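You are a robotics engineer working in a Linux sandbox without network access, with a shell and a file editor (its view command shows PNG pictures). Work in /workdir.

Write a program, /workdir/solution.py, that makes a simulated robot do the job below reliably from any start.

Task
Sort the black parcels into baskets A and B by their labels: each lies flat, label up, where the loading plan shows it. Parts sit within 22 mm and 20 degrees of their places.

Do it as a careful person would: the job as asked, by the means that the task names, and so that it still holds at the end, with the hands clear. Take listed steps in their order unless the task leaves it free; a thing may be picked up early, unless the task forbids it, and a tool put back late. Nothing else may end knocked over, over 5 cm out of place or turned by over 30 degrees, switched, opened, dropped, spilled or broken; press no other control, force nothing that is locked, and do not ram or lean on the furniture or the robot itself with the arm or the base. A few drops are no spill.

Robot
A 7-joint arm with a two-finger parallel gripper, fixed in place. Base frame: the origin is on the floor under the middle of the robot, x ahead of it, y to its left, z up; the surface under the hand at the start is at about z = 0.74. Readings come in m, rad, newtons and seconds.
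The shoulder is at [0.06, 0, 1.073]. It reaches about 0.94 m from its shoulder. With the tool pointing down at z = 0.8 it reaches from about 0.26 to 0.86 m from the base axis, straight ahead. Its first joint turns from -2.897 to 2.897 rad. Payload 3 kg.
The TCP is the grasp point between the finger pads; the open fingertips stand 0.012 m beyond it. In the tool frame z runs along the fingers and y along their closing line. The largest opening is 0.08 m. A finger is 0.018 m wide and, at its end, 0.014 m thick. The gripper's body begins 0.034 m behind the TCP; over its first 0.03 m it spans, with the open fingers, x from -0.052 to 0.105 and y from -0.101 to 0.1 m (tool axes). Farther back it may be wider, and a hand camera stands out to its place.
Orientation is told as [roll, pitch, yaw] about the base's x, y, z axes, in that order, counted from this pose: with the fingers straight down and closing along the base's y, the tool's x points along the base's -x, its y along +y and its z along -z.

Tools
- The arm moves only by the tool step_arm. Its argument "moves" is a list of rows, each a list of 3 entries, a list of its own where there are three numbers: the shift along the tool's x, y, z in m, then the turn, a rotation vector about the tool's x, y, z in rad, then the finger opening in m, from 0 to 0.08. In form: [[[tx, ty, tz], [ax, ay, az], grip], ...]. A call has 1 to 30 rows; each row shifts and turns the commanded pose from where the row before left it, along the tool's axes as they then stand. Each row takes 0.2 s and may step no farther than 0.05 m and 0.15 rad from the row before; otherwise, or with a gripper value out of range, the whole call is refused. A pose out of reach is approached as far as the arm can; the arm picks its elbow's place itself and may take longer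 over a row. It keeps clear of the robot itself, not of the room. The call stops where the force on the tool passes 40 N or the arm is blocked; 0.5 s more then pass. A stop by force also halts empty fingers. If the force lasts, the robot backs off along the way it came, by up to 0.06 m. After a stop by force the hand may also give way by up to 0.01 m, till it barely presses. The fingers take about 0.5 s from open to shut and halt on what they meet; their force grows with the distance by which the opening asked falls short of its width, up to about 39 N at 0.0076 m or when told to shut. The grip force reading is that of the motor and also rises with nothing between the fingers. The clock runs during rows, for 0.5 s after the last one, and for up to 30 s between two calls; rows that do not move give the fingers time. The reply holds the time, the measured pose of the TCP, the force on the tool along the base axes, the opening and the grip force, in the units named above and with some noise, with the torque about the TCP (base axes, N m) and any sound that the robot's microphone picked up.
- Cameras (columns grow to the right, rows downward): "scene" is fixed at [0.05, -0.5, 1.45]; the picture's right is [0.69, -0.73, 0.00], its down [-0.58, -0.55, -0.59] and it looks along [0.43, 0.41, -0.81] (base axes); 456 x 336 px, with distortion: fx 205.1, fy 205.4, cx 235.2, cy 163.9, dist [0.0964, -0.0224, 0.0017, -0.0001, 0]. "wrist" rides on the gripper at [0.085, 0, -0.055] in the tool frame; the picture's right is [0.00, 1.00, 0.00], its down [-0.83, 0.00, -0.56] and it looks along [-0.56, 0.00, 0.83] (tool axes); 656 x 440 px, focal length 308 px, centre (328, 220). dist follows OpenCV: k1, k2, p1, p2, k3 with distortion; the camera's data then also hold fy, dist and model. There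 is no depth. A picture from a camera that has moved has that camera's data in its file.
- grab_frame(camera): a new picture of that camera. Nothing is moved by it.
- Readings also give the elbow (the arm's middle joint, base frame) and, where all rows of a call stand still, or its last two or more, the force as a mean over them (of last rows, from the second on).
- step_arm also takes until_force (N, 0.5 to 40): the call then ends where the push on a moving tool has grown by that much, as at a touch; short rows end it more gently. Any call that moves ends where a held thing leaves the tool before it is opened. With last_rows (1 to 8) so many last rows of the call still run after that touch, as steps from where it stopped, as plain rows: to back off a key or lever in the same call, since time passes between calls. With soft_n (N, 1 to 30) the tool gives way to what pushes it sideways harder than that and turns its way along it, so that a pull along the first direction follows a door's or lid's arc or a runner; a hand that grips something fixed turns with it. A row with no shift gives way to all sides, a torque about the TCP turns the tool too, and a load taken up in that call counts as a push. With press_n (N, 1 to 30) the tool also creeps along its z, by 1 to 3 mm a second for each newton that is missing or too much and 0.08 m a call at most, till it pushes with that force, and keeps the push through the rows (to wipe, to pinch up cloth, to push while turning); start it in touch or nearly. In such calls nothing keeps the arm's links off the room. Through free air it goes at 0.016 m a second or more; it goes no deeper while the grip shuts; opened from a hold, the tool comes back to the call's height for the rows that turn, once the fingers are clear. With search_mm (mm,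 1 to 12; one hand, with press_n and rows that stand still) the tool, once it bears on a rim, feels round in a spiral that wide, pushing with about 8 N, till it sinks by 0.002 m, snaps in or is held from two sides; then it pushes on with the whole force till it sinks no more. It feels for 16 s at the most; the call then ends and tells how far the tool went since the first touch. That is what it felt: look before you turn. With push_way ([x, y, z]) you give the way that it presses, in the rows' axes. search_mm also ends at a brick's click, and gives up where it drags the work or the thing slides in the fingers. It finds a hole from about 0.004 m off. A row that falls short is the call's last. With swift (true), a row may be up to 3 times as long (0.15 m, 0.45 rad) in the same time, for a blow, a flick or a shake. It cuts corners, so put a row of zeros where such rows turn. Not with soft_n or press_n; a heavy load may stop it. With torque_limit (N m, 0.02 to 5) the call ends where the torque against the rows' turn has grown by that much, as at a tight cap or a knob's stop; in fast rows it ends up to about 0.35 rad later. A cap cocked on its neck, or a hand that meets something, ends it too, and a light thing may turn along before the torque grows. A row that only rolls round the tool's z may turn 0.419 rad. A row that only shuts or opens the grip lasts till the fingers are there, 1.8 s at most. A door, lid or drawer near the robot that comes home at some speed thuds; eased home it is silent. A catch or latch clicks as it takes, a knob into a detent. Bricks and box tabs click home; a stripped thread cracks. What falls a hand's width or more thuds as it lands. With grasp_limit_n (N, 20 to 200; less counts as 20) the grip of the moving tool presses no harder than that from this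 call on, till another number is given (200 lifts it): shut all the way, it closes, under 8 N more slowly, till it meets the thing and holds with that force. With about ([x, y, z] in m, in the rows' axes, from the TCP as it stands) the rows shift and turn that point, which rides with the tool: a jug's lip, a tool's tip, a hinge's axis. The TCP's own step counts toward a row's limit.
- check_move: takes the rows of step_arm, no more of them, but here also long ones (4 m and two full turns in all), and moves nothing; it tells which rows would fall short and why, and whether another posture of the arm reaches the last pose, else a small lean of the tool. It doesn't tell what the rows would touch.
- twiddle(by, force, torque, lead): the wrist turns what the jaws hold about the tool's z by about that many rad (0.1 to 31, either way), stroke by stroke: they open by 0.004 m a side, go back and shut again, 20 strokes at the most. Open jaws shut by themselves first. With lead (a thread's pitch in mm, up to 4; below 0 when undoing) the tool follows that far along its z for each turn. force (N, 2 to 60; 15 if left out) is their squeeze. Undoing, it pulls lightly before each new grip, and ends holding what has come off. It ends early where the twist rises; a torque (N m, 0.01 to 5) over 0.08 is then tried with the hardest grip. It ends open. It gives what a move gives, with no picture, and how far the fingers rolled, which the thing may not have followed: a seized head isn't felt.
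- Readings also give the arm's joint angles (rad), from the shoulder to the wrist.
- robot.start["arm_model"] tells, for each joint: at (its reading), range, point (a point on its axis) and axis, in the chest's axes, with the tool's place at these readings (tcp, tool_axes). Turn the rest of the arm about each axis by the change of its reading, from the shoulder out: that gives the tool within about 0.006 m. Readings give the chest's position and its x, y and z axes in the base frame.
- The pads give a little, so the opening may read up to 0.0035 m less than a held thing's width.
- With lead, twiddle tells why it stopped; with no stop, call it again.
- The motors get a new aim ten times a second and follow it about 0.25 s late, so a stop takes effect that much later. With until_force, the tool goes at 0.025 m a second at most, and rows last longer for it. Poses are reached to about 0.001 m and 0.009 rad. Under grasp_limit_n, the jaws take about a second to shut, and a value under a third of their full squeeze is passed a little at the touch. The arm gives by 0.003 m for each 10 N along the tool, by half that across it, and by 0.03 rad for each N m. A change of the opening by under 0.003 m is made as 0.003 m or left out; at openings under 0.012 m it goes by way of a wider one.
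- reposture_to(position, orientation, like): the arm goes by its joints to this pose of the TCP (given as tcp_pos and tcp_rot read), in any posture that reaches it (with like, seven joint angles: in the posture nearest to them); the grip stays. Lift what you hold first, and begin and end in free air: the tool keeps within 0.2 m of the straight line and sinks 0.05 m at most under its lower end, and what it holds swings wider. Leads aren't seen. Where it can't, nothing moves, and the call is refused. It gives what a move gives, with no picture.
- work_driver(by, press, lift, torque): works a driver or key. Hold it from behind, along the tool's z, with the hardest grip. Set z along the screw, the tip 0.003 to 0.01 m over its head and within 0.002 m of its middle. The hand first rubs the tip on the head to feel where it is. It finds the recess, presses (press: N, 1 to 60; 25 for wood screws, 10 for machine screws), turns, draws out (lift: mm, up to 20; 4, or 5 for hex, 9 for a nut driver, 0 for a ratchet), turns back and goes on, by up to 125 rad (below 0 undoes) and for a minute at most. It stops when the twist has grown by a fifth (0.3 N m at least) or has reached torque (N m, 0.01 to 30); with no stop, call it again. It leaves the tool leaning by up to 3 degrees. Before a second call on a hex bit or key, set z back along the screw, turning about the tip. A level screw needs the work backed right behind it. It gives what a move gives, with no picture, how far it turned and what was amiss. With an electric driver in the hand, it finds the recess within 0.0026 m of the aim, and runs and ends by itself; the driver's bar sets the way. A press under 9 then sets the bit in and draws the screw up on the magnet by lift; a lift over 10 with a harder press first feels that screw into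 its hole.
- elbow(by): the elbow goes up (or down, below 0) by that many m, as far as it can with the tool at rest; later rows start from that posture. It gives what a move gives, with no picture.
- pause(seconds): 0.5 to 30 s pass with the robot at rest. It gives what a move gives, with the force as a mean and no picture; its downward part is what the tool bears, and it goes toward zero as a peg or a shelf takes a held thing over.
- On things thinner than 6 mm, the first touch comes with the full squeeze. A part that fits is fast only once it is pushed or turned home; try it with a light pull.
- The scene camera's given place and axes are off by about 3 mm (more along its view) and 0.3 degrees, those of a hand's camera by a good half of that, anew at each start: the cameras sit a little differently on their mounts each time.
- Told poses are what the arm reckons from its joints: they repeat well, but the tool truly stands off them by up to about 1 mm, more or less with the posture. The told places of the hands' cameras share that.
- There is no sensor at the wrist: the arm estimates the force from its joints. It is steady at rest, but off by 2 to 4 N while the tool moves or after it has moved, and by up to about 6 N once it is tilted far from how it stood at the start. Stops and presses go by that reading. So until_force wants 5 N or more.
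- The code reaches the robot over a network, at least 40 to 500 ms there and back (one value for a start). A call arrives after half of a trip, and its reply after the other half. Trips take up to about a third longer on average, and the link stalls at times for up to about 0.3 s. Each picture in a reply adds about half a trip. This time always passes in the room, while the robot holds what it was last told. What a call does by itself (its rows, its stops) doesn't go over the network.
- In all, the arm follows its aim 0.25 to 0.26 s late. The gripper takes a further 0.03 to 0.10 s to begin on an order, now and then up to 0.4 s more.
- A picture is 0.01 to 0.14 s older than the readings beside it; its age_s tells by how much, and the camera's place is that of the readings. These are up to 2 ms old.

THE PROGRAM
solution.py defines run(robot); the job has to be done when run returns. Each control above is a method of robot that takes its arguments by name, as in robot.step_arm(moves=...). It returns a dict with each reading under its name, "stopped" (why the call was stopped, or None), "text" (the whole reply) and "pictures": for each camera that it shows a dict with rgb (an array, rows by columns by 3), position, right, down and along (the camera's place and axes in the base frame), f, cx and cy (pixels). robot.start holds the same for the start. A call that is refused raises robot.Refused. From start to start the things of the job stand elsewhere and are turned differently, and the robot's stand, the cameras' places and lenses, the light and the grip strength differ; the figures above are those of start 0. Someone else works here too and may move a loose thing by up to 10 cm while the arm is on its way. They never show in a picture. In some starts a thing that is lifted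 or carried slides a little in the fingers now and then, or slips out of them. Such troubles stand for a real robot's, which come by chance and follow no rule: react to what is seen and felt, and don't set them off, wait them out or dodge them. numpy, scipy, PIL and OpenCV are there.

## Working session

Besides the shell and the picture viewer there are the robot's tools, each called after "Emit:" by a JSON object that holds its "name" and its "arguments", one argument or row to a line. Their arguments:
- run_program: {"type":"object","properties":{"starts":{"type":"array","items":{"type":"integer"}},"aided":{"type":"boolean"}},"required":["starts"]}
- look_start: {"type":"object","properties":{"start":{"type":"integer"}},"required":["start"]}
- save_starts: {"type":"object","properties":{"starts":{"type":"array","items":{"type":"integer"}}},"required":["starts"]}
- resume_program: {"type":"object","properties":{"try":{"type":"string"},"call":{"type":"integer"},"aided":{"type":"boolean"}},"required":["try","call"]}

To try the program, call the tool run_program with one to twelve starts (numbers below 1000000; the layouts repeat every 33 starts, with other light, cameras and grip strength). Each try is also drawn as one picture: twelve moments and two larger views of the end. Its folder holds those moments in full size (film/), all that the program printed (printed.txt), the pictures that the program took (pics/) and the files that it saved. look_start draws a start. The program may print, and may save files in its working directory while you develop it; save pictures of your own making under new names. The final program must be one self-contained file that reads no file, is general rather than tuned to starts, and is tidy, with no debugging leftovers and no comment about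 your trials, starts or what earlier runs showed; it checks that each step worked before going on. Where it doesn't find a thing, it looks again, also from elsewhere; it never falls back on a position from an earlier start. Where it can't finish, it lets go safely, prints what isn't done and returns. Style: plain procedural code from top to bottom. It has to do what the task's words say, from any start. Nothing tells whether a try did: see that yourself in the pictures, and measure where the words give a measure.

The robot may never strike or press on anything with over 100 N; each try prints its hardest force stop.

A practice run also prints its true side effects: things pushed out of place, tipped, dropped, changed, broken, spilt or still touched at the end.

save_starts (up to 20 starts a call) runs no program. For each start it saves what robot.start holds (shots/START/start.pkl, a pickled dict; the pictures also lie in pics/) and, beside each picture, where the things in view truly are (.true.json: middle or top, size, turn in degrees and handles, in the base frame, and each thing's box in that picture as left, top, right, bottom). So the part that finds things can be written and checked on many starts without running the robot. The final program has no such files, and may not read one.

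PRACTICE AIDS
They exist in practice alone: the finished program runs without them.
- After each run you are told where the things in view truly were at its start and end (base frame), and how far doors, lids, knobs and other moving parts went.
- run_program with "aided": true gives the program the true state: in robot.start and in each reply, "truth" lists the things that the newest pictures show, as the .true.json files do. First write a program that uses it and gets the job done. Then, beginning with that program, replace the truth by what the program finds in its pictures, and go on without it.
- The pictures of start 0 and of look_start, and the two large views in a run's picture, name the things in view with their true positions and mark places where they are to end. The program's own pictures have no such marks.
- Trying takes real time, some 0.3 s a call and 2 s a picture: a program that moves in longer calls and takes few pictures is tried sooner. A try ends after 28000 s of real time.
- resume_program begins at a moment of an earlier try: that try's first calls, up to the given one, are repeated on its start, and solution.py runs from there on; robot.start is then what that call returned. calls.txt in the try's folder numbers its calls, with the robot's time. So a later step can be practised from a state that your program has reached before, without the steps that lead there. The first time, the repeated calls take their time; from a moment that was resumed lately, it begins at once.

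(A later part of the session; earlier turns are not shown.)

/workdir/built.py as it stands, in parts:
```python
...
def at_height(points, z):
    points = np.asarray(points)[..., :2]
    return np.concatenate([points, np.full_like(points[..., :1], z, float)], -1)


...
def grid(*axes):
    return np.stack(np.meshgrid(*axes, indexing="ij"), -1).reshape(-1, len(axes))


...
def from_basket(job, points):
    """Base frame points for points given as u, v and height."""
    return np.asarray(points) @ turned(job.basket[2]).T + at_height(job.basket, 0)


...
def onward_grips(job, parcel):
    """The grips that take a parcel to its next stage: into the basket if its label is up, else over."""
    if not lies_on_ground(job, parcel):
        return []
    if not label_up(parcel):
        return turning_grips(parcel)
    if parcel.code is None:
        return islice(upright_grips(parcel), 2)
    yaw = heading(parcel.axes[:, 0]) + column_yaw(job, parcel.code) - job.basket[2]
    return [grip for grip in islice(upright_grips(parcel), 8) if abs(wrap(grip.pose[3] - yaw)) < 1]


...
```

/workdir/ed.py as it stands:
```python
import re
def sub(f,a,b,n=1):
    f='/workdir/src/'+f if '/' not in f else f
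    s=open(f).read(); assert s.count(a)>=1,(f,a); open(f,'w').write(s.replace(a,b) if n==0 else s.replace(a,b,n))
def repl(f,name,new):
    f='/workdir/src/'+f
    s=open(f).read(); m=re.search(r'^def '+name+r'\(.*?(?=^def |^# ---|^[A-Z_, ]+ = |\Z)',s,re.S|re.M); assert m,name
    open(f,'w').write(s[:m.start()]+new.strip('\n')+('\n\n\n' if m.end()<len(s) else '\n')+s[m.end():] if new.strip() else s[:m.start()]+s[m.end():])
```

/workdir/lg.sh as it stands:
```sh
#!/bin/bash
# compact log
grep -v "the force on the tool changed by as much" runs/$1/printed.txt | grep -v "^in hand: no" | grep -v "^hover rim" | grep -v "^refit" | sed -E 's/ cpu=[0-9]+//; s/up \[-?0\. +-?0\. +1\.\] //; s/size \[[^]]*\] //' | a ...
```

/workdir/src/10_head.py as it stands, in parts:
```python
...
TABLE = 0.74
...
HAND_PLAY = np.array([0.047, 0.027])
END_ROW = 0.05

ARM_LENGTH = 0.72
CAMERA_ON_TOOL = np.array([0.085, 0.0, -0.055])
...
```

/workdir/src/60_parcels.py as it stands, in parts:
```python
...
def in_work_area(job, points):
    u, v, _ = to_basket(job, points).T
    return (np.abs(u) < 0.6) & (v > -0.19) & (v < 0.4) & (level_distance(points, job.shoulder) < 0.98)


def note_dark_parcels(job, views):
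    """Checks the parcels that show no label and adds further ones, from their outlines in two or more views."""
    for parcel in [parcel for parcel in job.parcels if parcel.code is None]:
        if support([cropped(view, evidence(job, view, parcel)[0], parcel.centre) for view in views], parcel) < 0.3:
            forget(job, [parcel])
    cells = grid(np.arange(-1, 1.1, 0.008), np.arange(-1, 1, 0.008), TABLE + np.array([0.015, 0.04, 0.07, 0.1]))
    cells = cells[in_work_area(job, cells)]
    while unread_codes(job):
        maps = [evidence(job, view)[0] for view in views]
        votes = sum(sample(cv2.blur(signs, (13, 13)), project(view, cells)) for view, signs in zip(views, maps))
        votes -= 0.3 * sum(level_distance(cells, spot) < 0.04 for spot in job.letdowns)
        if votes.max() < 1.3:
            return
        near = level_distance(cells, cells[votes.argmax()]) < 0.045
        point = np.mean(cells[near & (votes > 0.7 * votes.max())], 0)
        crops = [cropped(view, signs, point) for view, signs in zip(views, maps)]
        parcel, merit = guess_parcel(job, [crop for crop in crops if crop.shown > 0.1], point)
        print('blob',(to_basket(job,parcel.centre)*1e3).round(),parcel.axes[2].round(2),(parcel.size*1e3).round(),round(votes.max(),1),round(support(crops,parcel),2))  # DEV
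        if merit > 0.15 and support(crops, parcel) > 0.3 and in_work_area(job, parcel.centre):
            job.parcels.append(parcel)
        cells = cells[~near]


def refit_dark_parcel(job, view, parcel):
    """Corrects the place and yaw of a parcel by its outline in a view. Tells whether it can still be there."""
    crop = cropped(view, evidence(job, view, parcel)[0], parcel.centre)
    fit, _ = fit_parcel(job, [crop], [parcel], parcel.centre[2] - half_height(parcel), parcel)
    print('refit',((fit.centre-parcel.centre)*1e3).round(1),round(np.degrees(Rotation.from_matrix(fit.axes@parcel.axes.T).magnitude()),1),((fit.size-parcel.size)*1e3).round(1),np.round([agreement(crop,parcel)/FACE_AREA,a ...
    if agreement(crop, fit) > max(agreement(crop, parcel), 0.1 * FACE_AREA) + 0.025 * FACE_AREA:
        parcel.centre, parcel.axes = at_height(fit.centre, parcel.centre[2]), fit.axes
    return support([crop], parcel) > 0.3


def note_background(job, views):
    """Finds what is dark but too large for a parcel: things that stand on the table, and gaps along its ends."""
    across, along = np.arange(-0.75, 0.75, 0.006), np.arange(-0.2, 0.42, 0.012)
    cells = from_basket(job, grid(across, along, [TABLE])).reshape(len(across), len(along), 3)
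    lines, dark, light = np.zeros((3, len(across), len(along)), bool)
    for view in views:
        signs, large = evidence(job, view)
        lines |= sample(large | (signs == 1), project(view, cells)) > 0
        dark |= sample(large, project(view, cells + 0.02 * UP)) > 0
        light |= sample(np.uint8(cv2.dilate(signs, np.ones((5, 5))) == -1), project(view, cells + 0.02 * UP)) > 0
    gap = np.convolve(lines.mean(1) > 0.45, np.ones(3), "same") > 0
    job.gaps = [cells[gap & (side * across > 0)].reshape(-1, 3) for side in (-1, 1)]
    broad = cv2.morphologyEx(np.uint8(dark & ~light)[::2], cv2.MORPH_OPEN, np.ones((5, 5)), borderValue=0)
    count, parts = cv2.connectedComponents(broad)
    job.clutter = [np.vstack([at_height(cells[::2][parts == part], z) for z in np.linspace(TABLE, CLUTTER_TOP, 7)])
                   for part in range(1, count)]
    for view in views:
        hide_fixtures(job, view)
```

View /workdir/v/a.png

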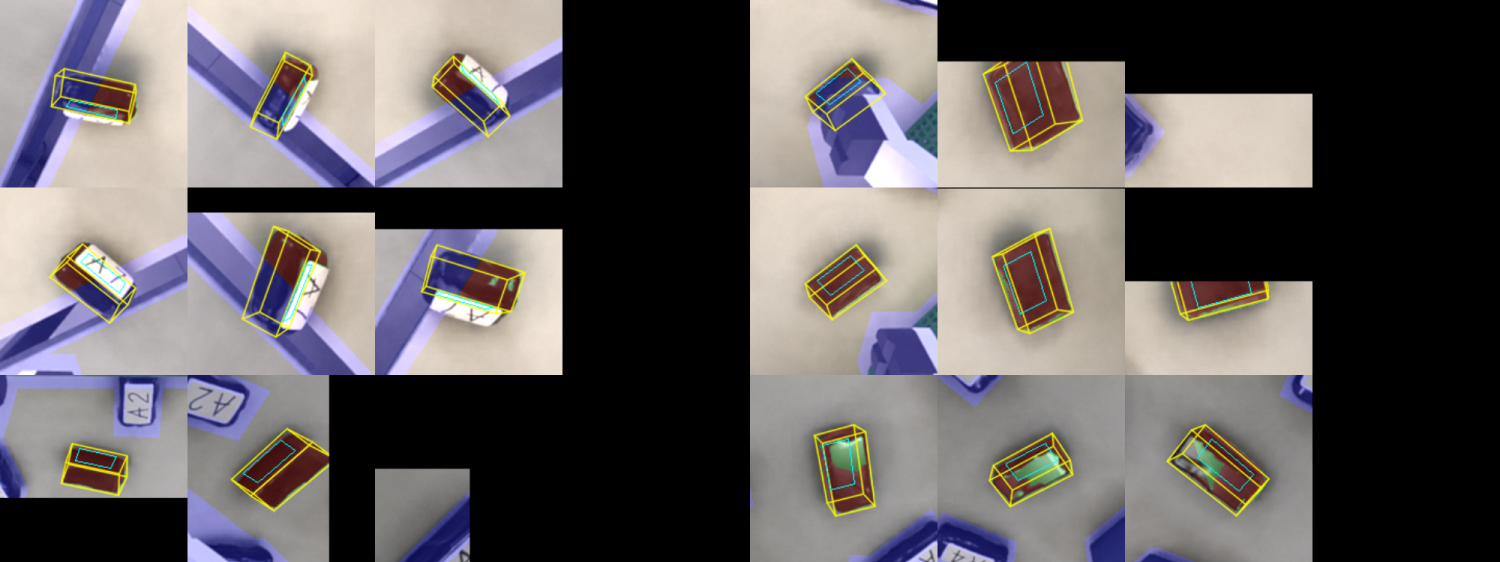

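```bash
cd /workdir && python3 - <<'E'
from ed import *
sub('60_parcels.py','''    gap = np.convolve(lines.mean(1) > 0.45, np.ones(3), "same") > 0
    job.gaps = [cells[gap & (side * across > 0)].reshape(-1, 3) for side in (-1, 1)]
''','''    gap = across[np.convolve(lines.mean(1) > 0.45, np.ones(3), "same") > 0]
    strips = [(gap[side * gap > 0], np.arange(-0.3, 0.6, 0.03)) for side in (-1, 1)]
    strips.append((across[::5], np.linspace(-0.5, FRONT_EDGE - 0.01, 10)))
    job.gaps = [from_basket(job, grid(*strip, [TABLE])) for strip in strips]
''')
sub('60_parcels.py','things that stand on the table, and gaps along its ends.','things that stand on the table, and gaps along its edges.')
sub('60_parcels.py','(v > -0.19)','(v > FRONT_EDGE)')
sub('60_parcels.py','np.arange(-0.2, 0.42, 0.012)','np.arange(FRONT_EDGE, 0.42, 0.012)')
sub('60_parcels.py','merit > 0.15 and support','merit > 0.1 and support')
sub('60_parcels.py','''        parcel.centre, parcel.axes = at_height(fit.centre, parcel.centre[2]), fit.axes
''','''        if parcel.code is None:
            parcel.centre, parcel.size = fit.centre, fit.size
        parcel.centre, parcel.axes = at_height(fit.centre, parcel.centre[2]), fit.axes
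''')
sub('10_head.py','END_ROW = 0.05\n','END_ROW = 0.05\nFRONT_EDGE = -0.19\n')
E
for s in 4 7; do ./lg.sh 015_start$s 165 | grep -v "^in hand" | grep -v " push " | grep -v "stopped in row.*held thing left the tool; the commanded pose is now the measured one)"; done
```

```text
basket [  0.3045   0.4022 -44.9581] [-0.4 -0.3 -0.9  1.3 -4.   0.4] 0.97 tags 2.16
   merits 0.65 0.59 blob [368.  16. 753.] [ 0.  0. -1.] [64. 36. 27.] 2.3
   merits 0.24 0.21 blob [-453.  -20.  772.] [-1.  0.  0.] [64. 38. 27.] 2.0
== #44 t=70 n=13 stow A1 [378. 164. 752.] yaw 160 | [(378, 164, 756, -20, 0), (-170, 26, 759, -180, 0)]
   #54 stopped: stopped in row 4: the held thing left the tool; the commanded pose is now the measured one [0.6877, 0.2507, 0.8689] [-0.2, 0.2, -1.0]
   merits 0.69 0.63 blob [369.  20. 754.] [ 0.  0. -1.] [64. 38. 27.] 3.0
   merits 0.49 0.44 blob [112. 322. 759.] [0. 1. 0.] [73. 38. 27.] 2.0
== #66 t=107 n=14 stow A1 [383. 164. 752.] yaw 150 | [(383, 164, 756, -30, 0), (-170, 26, 759, -180, 0)]
== #104 t=183 n=14 carry None [369.  21. 754.] yaw 64 up [ 0.  0. -1.] | [(376, 35, 759, 64, 45), (455, 123, 788, 154, -45)]
== #123 t=222 n=14 carry None [448. 122. 772.] yaw -50 up [1. 0. 0.] | [(443, 125, 788, 153, 60), (439, 93, 759, 153, -30)]
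== #142 t=256 n=14 carry None [-453.  -20.  772.] yaw 179 up [-1.  0.  0.] | [(-453, -20, 788, 179, 0), (325, 250, 788, -31, 0)]
Trying again: the fingers did not close on the parcel.
   merits 0.6 0.56 blob [-459.   -3.  754.] [ 0.  0. -1.] [73. 36. 27.] 3.0
   merits -0.24 -0.22 blob [-344.  -81.  776.] [-1.  0.  0.] [72. 36. 26.] 1.5
== #164 t=295 n=14 stow B1 [-460.  -98.  754.] yaw 166 | [(-460, -98, 756, -14, 0), (76, 26, 759, -180, 0)]
== #203 t=374 n=14 stow B5 [-363.   85.  755.] yaw 1 | [(-363, 85, 756, -179, 0), (76, -27, 759, -180, 0)]
== #237 t=434 n=14 stow B3 [491. -41. 751.] yaw -141 | [(491, -41, 756, 39, 0), (75, 29, 759, -180, 0)]
== #259 t=478 n=14 carry A7 [282.  66. 756.] yaw -88 | [(292, 67, 759, -178, -18), (335, 225, 759, -178, -18)]
== #278 t=511 n=14 stow A7 [326. 224. 756.] yaw -88 | [(326, 224, 756, 92, 0), (-170, -27, 759, -180, 0)]
== #315 t=578 n=14 stow A3 [427.  98. 754.] yaw -26 | [(427, 98, 756, 154, 0), (-170, 26, 759, -180, 0)]
== #361 t=660 n=14 stow A5 [ 444. -149.  751.] yaw -111 | [(444, -149, 756, 69, 0), (-170, -29, 759, -180, 0)]
== #383 t=702 n=14 carry A2 [-335.  -45.  755.] yaw -180 | [(-335, -45, 759, -180, 18), (-450, -125, 759, -180, 18)]
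== #402 t=734 n=14 stow A2 [-451. -124.  755.] yaw -179 | [(-451, -124, 756, -179, 0), (-76, 27, 759, 0, 0)]
== #440 t=802 n=14 carry None [-459.   -3.  754.] yaw 97 up [ 0.  0. -1.] | [(-457, -23, 759, -83, 45), (-473, -120, 797, -113, -45)]
== #460 t=846 n=14 carry None [-474. -125.  776.] yaw 44 up [-1.  0.  0.] | [(-476, -130, 797, -114, 60), (-467, -106, 759, -114, -30)]
   #470 stopped: stopped in row 12: the held thing left the tool; the commanded pose is now the measured one [-0.1087, 0.6537, 0.8405] [-1.1, -0.7, -1.7]
== #482 t=882 n=13 carry A6 [-386.  175.  755.] yaw 69 | [(-386, 175, 759, -111, 18), (-375, 25, 759, -111, 18)]
== #502 t=917 n=13 stow A6 [-373.   26.  755.] yaw 70 | [(-373, 26, 756, 70, 0), (-75, -26, 759, 0, 0)]
== #537 t=980 n=13 carry B2 [-328. -134.  754.] yaw 87 | [(-328, -134, 756, -3, 0), (-375, 0, 756, -33, 0)]
== #557 t=1020 n=13 stow B2 [-376.    1.  754.] yaw 58 | [(-376, 1, 756, 58, 0), (170, 27, 759, 0, 0)]
== #595 t=1094 n=13 carry A4 [-501.  119.  753.] yaw -36 | [(-493, 113, 759, -36, 18), (-371, -9, 759, -66, 18)]
   #606 stopped: stopped in row 4: the held thing left the tool; the commanded pose is now the measured one [0.0348, 0.8097, 0.8096] [0.5, -0.1, -3.2]
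== #619 t=1142 n=13 carry A4 [-497.  118.  753.] yaw -33 | [(-489, 113, 759, -33, 18), (-370, -9, 759, -63, 18)]
== #639 t=1180 n=13 stow A4 [-374.   -0.  753.] yaw -63 | [(-374, 0, 756, -63, 0), (-75, 27, 759, 0, 0)]
== #662 t=1226 n=13 carry B4 [-512.  -56.  753.] yaw -59 | [(-512, -56, 756, 121, 0), (-450, -100, 756, 121, 0)]
== #681 t=1260 n=13 stow B4 [-449. -101.  753.] yaw -59 | [(-449, -101, 756, -59, 0), (170, 27, 759, 0, 0)]
== #717 t=1330 n=13 drag B6 [329. -84. 753.] yaw -76 | [(329, -84, 777, 150, 0), (349, -84, 777, 150, 0)]
== #731 t=1356 n=13 carry B6 [349. -84. 752.] yaw -76 | [(354, -104, 756, 104, 0), (389, -89, 756, 134, 0)]
== #750 t=1387 n=13 stow B6 [375. -75. 752.] yaw -45 | [(375, -75, 756, -45, 0), (170, -28, 759, 0, 0)]
== #772 t=1429 n=13 check
== #796 t=1472 n=13 check
END # 800 t 1481.0 cpu 78
A1 0,-0,1 | A2 1,-1,1 | A3 0,4,0 | A4 0,-8,1 | A5 0,3,0 | A6 1,-7,1 | A7 -0,-2,-0 | B1 2,-1,0 | B2 -1,2,1 | B3 -1,-3,-0 | B4 1,5,0 | B5 -1,-5,1 | B6 -0,6,-0 | 
All parcels are in their places.
basket [  0.376    0.4027 -44.9991] [ 1.1  0.1  4.5  1.4 -6.2  1. ] 1.0 tags 2.13
   merits 0.68 0.66 blob [288.  29. 754.] [ 0.  0. -1.] [65. 35. 27.] 3.0
   merits 0.56 0.53 blob [-419.   -9.  754.] [ 0.  0. -1.] [74. 37. 27.] 2.0
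== #44 t=63 n=13 stow B2 [-317. -121.  754.] yaw -14 | [(-317, -121, 756, -14, 0), (170, 27, 759, 0, 0)]
== #68 t=117 n=13 carry B6 [118. 107. 853.] yaw 8 up [-0.23  0.38  0.9 ] | [(118, 107, 865, 3, 0), (350, -100, 781, 3, 0)]
Trying again: a parcel is not where it was.
   merits 0.07 0.11 blob [284.  24. 758.] [0. 1. 0.] [74. 36. 26.] 2.6
   merits 0.17 0.24 blob [285.  29. 758.] [0. 1. 0.] [65. 37. 24.] 2.3
   merits 0.34 0.19 blob [  52. -247.  754.] [ 0.  0. -1.] [74. 37. 27.] 2.0
   merits 1.09 1.09 blob [-416.  -10.  753.] [ 0.  0. -1.] [74. 37. 26.] 3.0
   merits 0.56 0.35 blob [ -59. -243.  759.] [0. 1. 0.] [74. 37. 27.] 1.8
   merits 0.89 0.85 blob [289.  29. 753.] [ 0.  0. -1.] [65. 37. 25.] 2.0
   merits 0.68 0.64 blob [288.  27. 753.] [ 0.  0. -1.] [65. 36. 26.] 3.0
== #152 t=254 n=13 stow A1 [447. 166. 752.] yaw -26 | [(447, 166, 756, 154, 0), (-170, 26, 759, -180, 0)]
== #189 t=321 n=13 carry None [-416.  -10.  753.] yaw -90 up [ 0.  0. -1.] | [(-416, -31, 759, 90, -30), (-422, -45, 798, 60, 60)]
   #199 stopped: stopped in row 4: the held thing left the tool; the commanded pose is now the measured one [0.0576, 0.679, 0.8112] [0.1, -0.9, 1.6]
   merits 0.64 0.64 blob [-417.   -8.  753.] [ 0.  0. -1.] [74. 37. 27.] 3.0
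== #212 t=358 n=13 carry None [-417.   -8.  753.] yaw 86 up [ 0.  0. -1.] | [(-418, -29, 759, 86, -30), (-422, -20, 798, 56, 60)]
   #231 short: row 2, 3, 4, 5, 6, 7, 8 (row 2: the arm is stretched; short by 0.027 m and 0.785 rad; another posture of the a
   #232 short: row 2, 3, 4, 5, 6, 7 (row 2: the arm is stretched; short by 0.027 m and 0.785 rad; another posture of the arm 
== #233 t=393 n=13 carry None [-424.  -24.  777.] yaw -82 up [-1. -0. -0.] | [(-424, -24, 798, -123, 0), (-450, 0, 798, -93, 0)]
== #253 t=428 n=13 carry None [-449.   -0.  777.] yaw 64 up [-1. -0. -0.] | [(-449, -6, 798, 87, -45), (409, -119, 759, -63, 45)]
== #274 t=470 n=13 stow B4 [ 401. -101.  754.] yaw 117 | [(401, -101, 756, 117, 0), (170, 27, 759, 0, 0)]
== #309 t=532 n=13 carry B3 [118. 102. 859.] yaw 8 up [-0.23  0.22  0.95] | [(118, 102, 868, 5, 0), (425, 75, 775, 5, 0)]
replan
   merits 0.66 0.52 blob [  52. -241.  759.] [0. 1. 0.] [65. 38. 32.] 3.0
   merits 0.1 0.1 blob [284.  25. 758.] [0. 1. 0.] [65. 37. 26.] 2.9
   merits 0.16 0.24 blob [294.  27. 759.] [ 0.   -0.77  0.63] [64. 35. 25.] 2.5
== #326 t=554 n=13 carry None [294.  27. 759.] yaw -91 up [ 0.   -0.77  0.63] | [(304, 27, 765, 179, 0), (335, 25, 767, 179, 0)]
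   merits 0.66 0.65 blob [323.  25. 754.] [ 0.  0. -1.] [65. 37. 27.] 3.0
   merits 0.27 0.39 blob [559. 290. 760.] [-0.04 -0.71  0.7 ] [65. 37. 24.] 2.0
== #354 t=600 n=14 carry A7 [320. 186. 756.] yaw -75 | [(320, 186, 756, -165, 0), (350, 175, 756, -165, 0)]
== #374 t=634 n=14 stow A7 [352. 176. 756.] yaw -75 | [(352, 176, 756, 105, 0), (-170, -27, 759, -180, 0)]
   #384 stopped: stopped in row 5: the held thing left the tool; the commanded pose is now the measured one [0.7452, 0.2818, 0.8697] [-0.7, -0.5, 1.0]
   merits 0.57 0.51 blob [324.  26. 754.] [ 0.  0. -1.] [64. 36. 27.] 3.0
   merits 0.74 0.75 blob [429. 200. 753.] [ 0.  0. -1.] [65. 38. 27.] 3.0
== #396 t=666 n=14 carry A2 [-323.  -43.  755.] yaw -1 | [(-323, -43, 759, 179, 18), (-375, -50, 759, -151, 18)]
== #416 t=702 n=14 stow A2 [-375.  -50.  755.] yaw 30 | [(-375, -50, 756, 30, 0), (-75, 27, 759, 0, 0)]
== #454 t=768 n=14 carry B1 [-524.  -99.  754.] yaw 111 | [(-524, -99, 756, 111, 0), (-450, -100, 756, 111, 0)]
== #473 t=799 n=14 stow B1 [-449. -101.  754.] yaw 111 | [(-449, -101, 756, -69, 0), (75, 26, 759, -180, 0)]
== #511 t=867 n=14 stow B3 [445.  50. 751.] yaw -150 | [(445, 50, 756, 30, 0), (75, 24, 759, -180, 0)]
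== #545 t=928 n=14 carry None [427. 201. 753.] yaw 84 up [ 0.  0. -1.] | [(426, 184, 759, 84, -30), (376, -70, 789, 84, 60)]
== #564 t=961 n=14 carry None [375. -70. 773.] yaw -50 up [-1. -0.  0.] | [(374, -75, 789, 74, -45), (434, 121, 759, -166, 45)]
   #575 stopped: stopped in row 3: the arm was blocked (forearm on something outside); the commanded pose is now the measured one [0.7731, 0.1816, 0.7966] [0.6, 0.2,
Trying again: the parcel met something on its way down.
   merits 0.73 0.69 blob [323.  26. 753.] [ 0.  0. -1.] [65. 34. 27.] 3.0
   merits 0.29 0.3 blob [449. 126. 773.] [-1.  0.  0.] [65. 37. 27.] 3.0
   merits 0.66 0.61 blob [322.  23. 754.] [ 0.  0. -1.] [64. 37. 27.] 3.0
   merits 0.3 0.29 blob [448. 124. 773.] [-1.  0.  0.] [65. 36. 27.] 3.0
== #604 t=1032 n=13 carry None [448. 124. 773.] yaw -95 up [-1.  0.  0.] | [(448, 118, 789, 85, -45), (433, 126, 759, 175, 45)]
replan
== #609 t=1040 n=13 carry None [449. 125. 773.] yaw -109 up [-1.  0.  0.] | [(448, 120, 789, 71, -45), (434, 122, 759, -169, 45)]
   #620 stopped: stopped in row 8: the arm was blocked (forearm on something outside); the commanded pose is now the measured one [0.774, 0.1814, 0.7721] [0.7, -0.8,
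== #628 t=1073 n=13 stow A7 [454. 128. 756.] yaw -164 | [(454, 128, 756, 16, 0), (-170, -27, 759, -180, 0)]
== #667 t=1143 n=13 stow A5 [487. -60. 751.] yaw 48 | [(487, -60, 756, -132, 0), (-170, -27, 759, -180, 0)]
== #701 t=1203 n=13 carry B5 [-294.  133.  755.] yaw -88 | [(-304, 132, 756, 2, 0), (-384, -30, 756, 32, 0)]
== #721 t=1236 n=13 stow B5 [-374.  -24.  755.] yaw -58 | [(-374, -24, 756, 122, 0), (75, -29, 759, -180, 0)]
== #743 t=1272 n=13 carry A4 [-442.  149.  754.] yaw -80 | [(-442, 149, 759, -80, 18), (-375, -25, 759, -80, 18)]
== #762 t=1302 n=13 stow A4 [-377.  -25.  754.] yaw -80 | [(-377, -25, 756, -80, 0), (-75, 27, 759, 0, 0)]
== #797 t=1365 n=13 carry None [320.  19. 754.] yaw 88 up [ 0.  0. -1.] | [(320, 19, 756, 178, 0), (425, -25, 756, 178, 0)]
== #817 t=1398 n=13 carry None [425. -25. 754.] yaw 90 up [-0. -0. -1.] | [(425, -9, 759, 90, 45), (428, -30, 788, 120, -45)]
== #836 t=1432 n=13 carry None [424. -25. 772.] yaw 177 up [1. 0. 0.] | [(422, -20, 788, 120, 60), (433, -39, 759, 120, -30)]
== #855 t=1464 n=13 stow A3 [425. -23. 754.] yaw -60 | [(425, -23, 756, 120, 0), (-170, 28, 759, -180, 0)]
== #877 t=1500 n=13 carry B6 [ 304. -114.  752.] yaw -55 | [(309, -122, 759, -55, 18), (381, -108, 759, -55, 18)]
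== #897 t=1534 n=13 stow B6 [375. -99. 752.] yaw -55 | [(375, -99, 756, -55, 0), (170, -28, 759, 0, 0)]
   #907 stopped: stopped in row 9: the held thing left the tool; the commanded pose is now the measured one [0.5262, 0.1662, 0.8746] [-0.3, 0.0, 1.1]
== #940 t=1600 n=13 carry B6 [316. -78. 752.] yaw -41 | [(324, -84, 759, -41, 18), (382, -82, 759, -41, 18)]
== #959 t=1628 n=13 stow B6 [376. -75. 752.] yaw -41 | [(376, -75, 756, -41, 0), (170, -27, 759, 0, 0)]
== #981 t=1662 n=13 drag A6 [-314.  292.  755.] yaw -161 | [(-352, 263, 785, -60, 32), (-390, 118, 785, -60, 32)]
== #996 t=1691 n=13 stow A6 [-352.  147.  755.] yaw -161 | [(-352, 147, 756, -161, 0), (-75, -27, 759, 0, 0)]
   #1006 stopped: stopped in row 4: the held thing left the tool; the commanded pose is now the measured one [0.2313, 0.7546, 0.8712] [-0.1, -1.0, 0.6]
== #1018 t=1723 n=13 stow A6 [-352.  152.  755.] yaw -178 | [(-362, 152, 756, -178, 0), (-72, -27, 759, 0, 0)]
== #1040 t=1765 n=13 check
== #1064 t=1803 n=13 check
END # 1068 t 1810.8 cpu 125
A1 1,-0,0 | A2 -2,-0,1 | A3 -1,-3,0 | A4 3,4,-0 | A5 1,-5,-0 | A6 -7,7,0 | A7 -2,-0,-0 | B1 0,-1,1 | B2 0,2,1 | B3 1,5,-0 | B4 0,6,1 | B5 1,4,-0 | B6 -0,5,0 | 
All parcels are in their places.
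```

```bash
cd /workdir && ls && wc -l src/*.py && cat src/10_head.py src/20_geom.py
```

```text
build.sh
built.py
collect.py
data
dev
ed.py
exp_base.py
lg.sh
lib.py
lint.py
pic.py
pics
runs
sheet.py
shots
solution.py
src
src_bak1
src_bak2
start0
t_1.py
t_a4.py
t_b.py
t_basket0.py
t_c2.py
t_cal.py
t_clut.py
t_col.py
t_dark.py
t_dbg.py
t_fit.py
t_gap.py
t_h.py
t_insp.py
t_lab.py
t_lab2.py
t_lab3.py
t_lab4.py
t_lay.py
t_meas.py
t_p.py
t_plan.py
t_q.py
t_r.py
t_rand.py
t_reach.py
t_refit.py
t_rim.py
t_s.py
t_sim.py
t_state.py
t_tag.py
t_x.py
util.py
v
   67 src/10_head.py
  184 src/20_geom.py
  111 src/30_read.py
  107 src/40_arm.py
  107 src/50_baskets.py
   75 src/55_plan.py
  288 src/60_parcels.py
  108 src/65_room.py
  159 src/68_look.py
  306 src/70_steps.py
  198 src/80_act.py
   67 src/90_main.py
 1777 total
"""Sorts the black parcels into baskets A and B as the loading plan shows them.

The robot finds the baskets, reads the plan and surveys the table with its hand
camera. It then loads one parcel after the other, end rows first. The hand is too
wide to reach the ends of a basket, so a parcel for an end row is set down in the
middle and pushed home. A parcel that cannot be gripped is dragged clear, and one
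whose label is not up is turned over in quarter turns.

Lengths are in metres and angles in degrees.
"""
from functools import partial
from itertools import islice, product
from types import SimpleNamespace as Record

import cv2
import numpy as np
from scipy.optimize import least_squares
from scipy.spatial import KDTree
from scipy.spatial.transform import Rotation

TABLE = 0.74
UP = np.array([0.0, 0.0, 1.0])

# The two baskets stand side by side. In their frame u runs across both of them to
# the right, v away from the robot and the origin lies on the table between them.
BASKET_PITCH = 0.245
BASKET_FLOOR = TABLE + 0.003
BASKET_TOP = TABLE + 0.089
RIM_EDGE = TABLE + 0.078
RIM_HALF = np.array([0.119, 0.153])
MOUTH_HALF = np.array([0.109, 0.136])
FLOOR_HALF = np.array([0.097, 0.126])
BASKET_CORNER = 0.03
HAND_PLAY = np.array([0.047, 0.027])
END_ROW = 0.05
FRONT_EDGE = -0.19

ARM_LENGTH = 0.72
CAMERA_ON_TOOL = np.array([0.085, 0.0, -0.055])
SIGHT_LINE = np.array([-0.42, 0.0, 0.908])
TOOL_DOWN = np.diag([-1.0, 1.0, -1.0])
FINGER_TIP = 0.012
FINGER_THICK = 0.0145
FINGER_TAPER = 0.12
FINGER_HALF = 0.009
FINGER_PARTS = [(-0.007, FINGER_TIP, 0.016), (-0.02, -0.007, 0.019), (-0.034, -0.02, 0.027)]
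RELEASE_PLAY = 0.006
STAND_OFF = 0.045
WIDEST = 0.08
EMPTY_GRIP = 0.012
GRIP_FORCE = 22

NEIGHBOURHOOD = 0.24
STEPS_PER_PARCEL = 8
USUAL_HEIGHT = 0.027
FACE_AREA = 0.003
CLUTTER_TOP = TABLE + 0.08
ALL_CODES = [letter + digit for letter in "AB" for digit in "123456789"]


class Mishap(Exception):
    """A step did not go as planned."""


class Replan(Exception):
    """A closer look has shown that a step has to be planned anew."""


# ---------------------------------------------------------------- geometry

def wrap(angle, period=360):
    return (angle + period / 2) % period - period / 2


def heading(vector):
    return np.degrees(np.arctan2(vector[1], vector[0]))


def direction(yaw):
    return np.array([np.cos(np.radians(yaw)), np.sin(np.radians(yaw)), 0.0])


def turned(yaw):
    return np.column_stack([direction(yaw), direction(yaw + 90), UP])


def unit(vector):
    return vector / np.maximum(np.linalg.norm(vector, axis=-1, keepdims=True), 1e-12)


def at_height(points, z):
    points = np.asarray(points)[..., :2]
    return np.concatenate([points, np.full_like(points[..., :1], z, float)], -1)


def level_distance(first, second):
    return np.linalg.norm((first - second)[..., :2], axis=-1)


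def grid(*axes):
    return np.stack(np.meshgrid(*axes, indexing="ij"), -1).reshape(-1, len(axes))


def box_corners(low, high):
    return grid(*zip(low, high))


def box_surface(half, step):
    axes = [np.linspace(-h, h, int(2 * h / step) + 2) for h in half]
    points = grid(*axes)
    return points[(np.abs(points) > np.asarray(half) - 1e-9).any(1)]


def rounded_outline(half, radius, step):
    """Points along a rectangle with rounded corners, and their outward normals."""
    core = np.asarray(half) - radius
    points, normals = [], []
    for axis, sign in product((0, 1), (-1, 1)):
        for along in np.arange(-core[1 - axis], core[1 - axis], step):
            points.append(np.roll([sign * core[axis], along], axis))
            normals.append(np.roll([sign, 0.0], axis))
    for angle in np.arange(1, 360, np.degrees(step / radius)):
        normals.append(direction(angle)[:2])
        points.append(np.sign(normals[-1]) * core)
    return np.array(points) + radius * np.array(normals), np.array(normals)


def changed(record, **fields):
    return Record(**{**vars(record), **fields})


# ---------------------------------------------------------------- pictures

def make_view(picture):
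    """A picture with its camera. Blocked marks what the hand covers, hidden where no parcel can show."""
    rgb = np.asarray(picture["rgb"], np.float32)
    smooth = cv2.GaussianBlur(rgb, (0, 0), 0.8)
    bright = smooth.max(-1) + 8
    hue = (smooth[..., 1] - np.maximum(smooth[..., 0], smooth[..., 2])) / bright
    hue -= np.median(np.append(hue[hue < 0.08], 0))
    return Record(
        position=np.array(picture["position"], float),
        axes=np.array([picture[key] for key in ("right", "down", "along")], float),
        focus=np.array([picture["f"], picture.get("fy", picture["f"])]),
        centre=np.array([picture["cx"], picture["cy"]]) - 0.5,
        distortion=picture.get("dist"),
        grey=rgb[..., :2].mean(-1), bright=bright, hue=hue, green=hue * bright,
        blocked=np.zeros(hue.shape, np.uint8), hidden=np.zeros(hue.shape, np.uint8))


def project(view, points):
    """Pixels of base frame points; those beside or behind the camera fall far outside."""
    local = (np.asarray(points) - view.position) @ view.axes.T
    flat = local[..., :2] / np.maximum(local[..., 2:], 1e-3)
    if view.distortion is not None:
        square = np.minimum((flat ** 2).sum(-1, keepdims=True), 4.0)
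        flat = flat * (1 + view.distortion[0] * square + view.distortion[1] * square ** 2)
    return np.clip(view.centre + view.focus * flat, -2e4, 2e4)


def corrected(view, fix):
    """The view as taken by a camera that is shifted and turned a little on its mount."""
    axes = Rotation.from_rotvec(fix[3:]).as_matrix() @ view.axes
    return changed(view, position=view.position + fix[:3] @ view.axes, axes=axes)


def silhouette(view, points):
    """The part of the picture that the convex hull of the points fills."""
    mask = np.zeros(view.grey.shape, np.uint8)
    points = points[(points - view.position) @ view.axes[2] > 0.01]
    if len(points) > 2:
        cv2.fillConvexPoly(mask, cv2.convexHull(np.int32(np.rint(project(view, points)))), 1)
    return mask


def outlines_of(mask, speck):
    """Outlines of a mask's parts without specks and threads, the largest first."""
    mask = cv2.morphologyEx(np.uint8(mask), cv2.MORPH_OPEN, np.ones((speck, speck)))
    outlines = cv2.findContours(mask, cv2.RETR_EXTERNAL, cv2.CHAIN_APPROX_NONE)[0]
    return sorted((outline[:, 0] for outline in outlines), key=cv2.contourArea, reverse=True)


def rays(view, pixels):
    return (np.asarray(pixels) - view.centre) / view.focus @ view.axes[:2] + view.axes[2]


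def on_level(view, pixels, z):
    sight = rays(view, pixels)
    return view.position + sight * (z - view.position[2]) / np.minimum(sight[..., 2:], -1e-3)


def sample(image, pixels, outside=0.0):
    flat = np.asarray(pixels, np.float32).reshape(-1, 2)
    padded = np.pad(flat, ((0, -len(flat) % 512 + 512), (0, 0))).reshape(-1, 512, 2)
    values = cv2.remap(image, padded, None, cv2.INTER_LINEAR, borderValue=outside)
    return values.ravel()[:len(flat)].reshape(np.shape(pixels)[:-1])


def triangulate(views, pixels):
    """The points that the views show at these pixels, and by how much the worst line of sight misses."""
    sight = np.array([unit(rays(view, seen)) for view, seen in zip(views, pixels)])
    across = np.eye(3) - sight[..., :, None] * sight[..., None, :]
    eyes = np.array([view.position for view in views])
    pull = np.einsum("vpij,vj->pi", across, eyes)
    points = np.linalg.solve(across.sum(0) + 1e-9 * np.eye(3), pull[..., None])[..., 0]
    return points, np.linalg.norm(np.cross(points - eyes[:, None], sight), axis=-1).max()


def falling_edges(image, pixels, normals, reach):
    """Where the image falls most steeply along each normal, and the levels on both sides."""
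    steps = np.arange(-reach - 2, reach + 2.01, 0.5)
    profile = sample(image, pixels[:, None] + steps[:, None] * normals[:, None])
    fall = np.maximum(profile[:, 2:-6] + profile[:, 3:-5] - profile[:, 5:-3] - profile[:, 6:-2], 1e-3)
    steps = steps[4:-4]
    peak = np.argmax(fall * (1 - 0.4 * (steps / reach) ** 2), axis=1)
    weight = fall ** 2 * (np.abs(steps - steps[peak, None]) < 1.3)
    rows = np.arange(len(peak))
    return (weight @ steps) / weight.sum(1), profile[rows, peak], profile[rows, peak + 8]


def fit_quad(image, outline):
    """The four sharp corners of a bright four-sided patch, clockwise in the picture."""
    hull = cv2.convexHull(outline).astype(np.float32)
    if len(hull) < 4:
        return None
    quad = cv2.approxPolyN(hull, 4).reshape(-1, 2).astype(float)
    if len(quad) != 4 or cv2.contourArea(outline) < 0.7 * cv2.contourArea(np.float32(quad)):
        return None
    if cv2.contourArea(np.float32(quad), True) < 0:
        quad = quad[::-1]
    for reach in (3.0, 1.5):
        lines = []
        for start, end in zip(quad, np.roll(quad, -1, 0)):
            if np.linalg.norm(end - start) < 6:
                return None
            normals = np.tile(unit(end - start)[::-1] * [1, -1], (16, 1))
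            points = np.linspace(start, end, 22)[3:-3]
            points += falling_edges(image, points, normals, reach)[0][:, None] * normals
            dx, dy, x, y = cv2.fitLine(np.float32(points), cv2.DIST_L1, 0, 0.01, 0.01).ravel()
            lines.append([dy, -dx, dx * y - dy * x])
        meet = np.cross(np.roll(lines, 1, 0), lines)
        if np.abs(meet[:, 2]).min() < 0.2:
            return None
        quad = (meet[:, :2] / meet[:, 2:]).astype(float)
    return quad


def straightened(image, quad, width, height):
    frame = np.float32([[0, 0], [width, 0], [width, height], [0, height]]) - 0.5
    return cv2.warpPerspective(image, cv2.getPerspectiveTransform(np.float32(quad), frame), (width, height))
```

```bash
cd /workdir && cat src/40_arm.py src/65_room.py
```

```text
# ---------------------------------------------------------------- moving the arm
# A pose is [x, y, z, yaw, tilt]. At tilt 0 the fingers point down and close across
# direction(yaw), with the camera behind them. A positive tilt raises the camera.

def tool_axes(pose):
    sine, cosine = np.sin(np.radians(pose[4])), np.cos(np.radians(pose[4]))
    return turned(pose[3]) @ np.array([[cosine, 0, sine], [0, 1, 0], [-sine, 0, cosine]]) @ TOOL_DOWN


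def make_pose(point, yaw, tilt=0.0):
    """A pose whose yaw is counted the way round that the last joint can follow."""
    middle = heading(point) + 45
    return np.array([*point, middle + wrap(yaw - middle), tilt])


def shifted(pose, shift):
    return pose + np.r_[shift, 0, 0]


def raised(pose, z):
    return shifted(pose, (z - pose[2]) * UP)


def backed_off(pose, distance):
    return shifted(pose, -distance * tool_axes(pose)[:, 2])


def between(start, goal, step, turn):
    """Evenly spaced poses after start, up to and including goal."""
    count = max(np.linalg.norm(goal[:3] - start[:3]) / step, np.linalg.norm(goal[3:] - start[3:]) / turn)
    return np.linspace(start, goal, max(int(np.ceil(count)), 1) + 1)[1:]


def wrist_of(job, pose):
    """Where the wrist joint lies when it is as near to the shoulder as it can be."""
    forward = tool_axes(pose)[:, 2]
    hub = pose[:3] - 0.207 * forward
    inward = job.shoulder - hub
    return hub + 0.088 * unit(inward - (inward @ forward) * forward)


def in_reach(job, pose, spare=0.0):
    """A quick test of the arm's length and of the last joint's range, with the elbow up."""
    inward = job.shoulder - wrist_of(job, pose)
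    stretch = np.linalg.norm(inward)
    if not 0.27 + spare < stretch < ARM_LENGTH - 0.007 - spare:
        return False
    forearm = inward + np.sqrt(ARM_LENGTH ** 2 - stretch ** 2) * unit(np.cross(inward, np.cross(UP, inward)))
    rough = pose[3] - heading(pose)
    return abs(rough + wrap(heading(forearm @ tool_axes(pose)) - rough) - 45) < 172 - 700 * spare


def note_reading(job, reading):
    job.reading = reading
    job.axes = Rotation.from_euler("xyz", reading["tcp_rot"]).as_matrix() @ TOOL_DOWN
    yaw = heading(job.axes[:, 1]) - 90
    tilt = np.degrees(np.arctan2(job.axes[2, 0], -job.axes[2, 2]))
    job.pose = make_pose(reading["tcp_pos"], yaw, tilt)


def rows_through(job, poses, largest_turn=0.14):
    rows, point, axes = [], job.pose[:3], job.axes
    for pose in poses:
        turn = Rotation.from_matrix(axes.T @ tool_axes(pose)).as_rotvec()
        parts = int(np.linalg.norm(turn) / largest_turn) + 1
        for _ in range(parts):
            rows.append([(axes.T @ (pose[:3] - point) / parts).tolist(), (turn / parts).tolist(), job.opening])
            axes = axes @ Rotation.from_rotvec(turn / parts).as_matrix()
        point = pose[:3]
    return rows


def arm_can_follow(job, path):
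    """Asks the robot whether it would get through these poses from where it stands."""
    poses = [pose for start, goal in zip([job.pose, *path], path) for pose in between(start, goal, 1.0, 50)]
    try:
        reply = job.robot.check_move(moves=rows_through(job, poses, 1.0))
    except job.robot.Refused:
        return False
    return "row " not in str(reply.get("would fall short", ""))


def move(job, path, step=0.04, **limits):
    """Goes through the poses in straight lines, resting at each. Tells whether it arrived."""
    poses = []
    for start, goal in zip([job.pose, *path], path):
        poses += [*between(start, goal, step, 7), goal]
    rows = rows_through(job, poses)
    for first in range(0, len(rows), 30):
        note_reading(job, job.robot.step_arm(moves=rows[first:first + 30], **limits))
        if job.reading["stopped"]:
            return False
    return np.linalg.norm(job.pose[:3] - path[-1][:3]) < 0.005


def feel_towards(job, pose):
    """Goes slowly towards the pose until something is touched. Tells how far was left to go."""
    move(job, [pose], step=0.005, until_force=6)
    return np.linalg.norm(job.pose[:3] - pose[:3])


def set_fingers(job, opening):
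    job.opening = float(np.clip(opening, 0, WIDEST))
    still = [[0, 0, 0], [0, 0, 0], job.opening]
    note_reading(job, job.robot.step_arm(moves=[still], grasp_limit_n=GRIP_FORCE))


# ---------------------------------------------------------------- keeping clear
# Obstacles are clouds of points. The hand is a set of boxes along the tool's axes.

def parcel_points(parcel):
    return parcel.centre + box_surface(parcel.size / 2, 0.007) @ parcel.axes.T


def obstacles(job, ignored=None):
    clouds = job.clutter + [parcel_points(parcel) for parcel in job.parcels if parcel is not ignored]
    for side in (-1, 1):
        for share in np.linspace(0, 1, 11):
            half = FLOOR_HALF + share * (MOUTH_HALF - FLOOR_HALF)
            clouds.append(basket_ring(job, side, half, BASKET_FLOOR + share * (BASKET_TOP - BASKET_FLOOR), 0.008))
        clouds += [basket_ring(job, side, RIM_HALF + 0.001, z, 0.008) for z in (RIM_EDGE - 0.003, BASKET_TOP)]
    if len(job.board):
        left, right = np.linspace(*job.board[:2], 20), np.linspace(*job.board[2:], 20)
        behind = 0.04 * direction(heading(job.board[1] - job.board[0]))
        clouds.append(np.linspace(left, right, 28).reshape(-1, 3))
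        for edge in (left, right, left + behind, right + behind):
            clouds.append(np.linspace(edge, at_height(edge, TABLE), 16).reshape(-1, 3))
    return np.vstack(clouds)


def hand_boxes(opening):
    """Lower and upper corners of the fingers, the hand's body, the camera and the flange."""
    boxes = [[[-0.026, -0.101, -0.05], [0.026, 0.101, -0.034]], [[-0.033, -0.101, -0.11], [0.033, 0.101, -0.05]],
             [[-0.052, -0.03, -0.11], [0.0, 0.03, -0.041]], [[0.0, -0.022, -0.11], [0.097, 0.022, -0.047]],
             [[0.09, -0.022, -0.11], [0.11, 0.022, -0.062]], [[-0.055, -0.055, -0.3], [0.055, 0.055, -0.11]]]
    for side, (low, high, thick) in product((-1, 1), FINGER_PARTS):
        inner, outer = sorted([side * opening / 2, side * (opening / 2 + thick)])
        boxes.append([[-FINGER_HALF, inner, low], [FINGER_HALF, outer, high]])
    return np.array(boxes)


def gap_to(points, origin, axes, boxes):
    """How far the points stay outside the boxes, up to 0.03."""
    local = (points - origin) @ axes
    local = local[((local > boxes.min((0, 1)) - 0.03) & (local < boxes.max((0, 1)) + 0.03)).all(1)]
    outside = np.abs(local[:, None] - boxes.mean(1)) - (boxes[:, 1] - boxes[:, 0]) / 2
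    return outside.max(2).min(initial=0.03)


def parcel_clearance(points, parcel):
    return gap_to(points, parcel.centre, parcel.axes, np.array([[-parcel.size / 2, parcel.size / 2]]))


def clearance(job, points, pose, opening):
    """How far the hand and the wrist stay from the obstacles and the table, or -1 beyond the arm's length."""
    wrist = wrist_of(job, pose)
    if np.linalg.norm(wrist - job.shoulder) > ARM_LENGTH - 0.007:
        return -1.0
    axes, boxes = tool_axes(pose), hand_boxes(opening)
    lowest = pose[2] + (boxes * axes[2]).min(1).sum(1).min()
    tall = points[points[:, 2] > BASKET_TOP + 0.01]
    return min(gap_to(points, pose[:3], axes, boxes), np.linalg.norm(tall - wrist, axis=1).min(initial=1.0) - 0.085,
               4 * (lowest - TABLE))


def nearby(points, centre, radius):
    return points[level_distance(points, centre) < radius]


def carried(parcel, start, goal):
    """The parcel as it lies after riding with the hand from one pose to another."""
    turn = tool_axes(goal) @ tool_axes(start).T
    return changed(parcel, centre=goal[:3] + turn @ (parcel.centre - start[:3]), axes=turn @ parcel.axes)


def route(job, goal):
    """The lowest clear way to the pose, as poses to pass: up, across and down. None if there is none."""
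    points, start = obstacles(job), job.pose

    def room(pose, swing=0.0):
        hand = clearance(job, points, pose, job.reading["opening"])
        if job.held is None:
            return hand
        load = carried(job.held.parcel, job.held.pose, pose)
        height = load.centre[2] - half_height(load) - TABLE if swing else 1.0
        return min(hand, parcel_clearance(points, load) - swing, height - swing)

    def clear(poses, margin, swing=0.0):
        return all(room(pose, swing) >= margin for first, last in zip(poses, poses[1:])
                   for pose in (first, *between(first, last, 0.02, 10)))

    exits = [[], [backed_off(start, STAND_OFF)]]
    detours = [[], [make_pose(from_basket(job, [0, -0.05, 0]), (start[3] + goal[3]) / 2)]]
    heights = TABLE + np.array([0, 0.07, 0.10, 0.13, 0.16, 0.21, 0.27, 0.33, 0.39])
    for way_out, detour, z in product(exits, detours, heights):
        across = [raised(pose, max(pose[2], z)) for pose in ([start, *way_out][-1], *detour, goal)]
        if (clear(across, 0.011, 0.01) and clear([start, *way_out, across[0]], min(room(start), 0.006) - 0.004)
                and clear([across[-1], goal], max(min(room(goal), 0.006) - 0.003, -0.002))
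                and arm_can_follow(job, [*way_out, *across, goal])):
            return [*way_out, *across, goal]
    return None


def follow(job, path, step=0.04):
    if not move(job, path, step):
        raise Mishap(f"a move ended early ({job.reading['stopped']})")


def travel(job, goal):
    path = route(job, goal)
    if path is None:
        raise Mishap("the hand has no clear way")
    follow(job, path)
```

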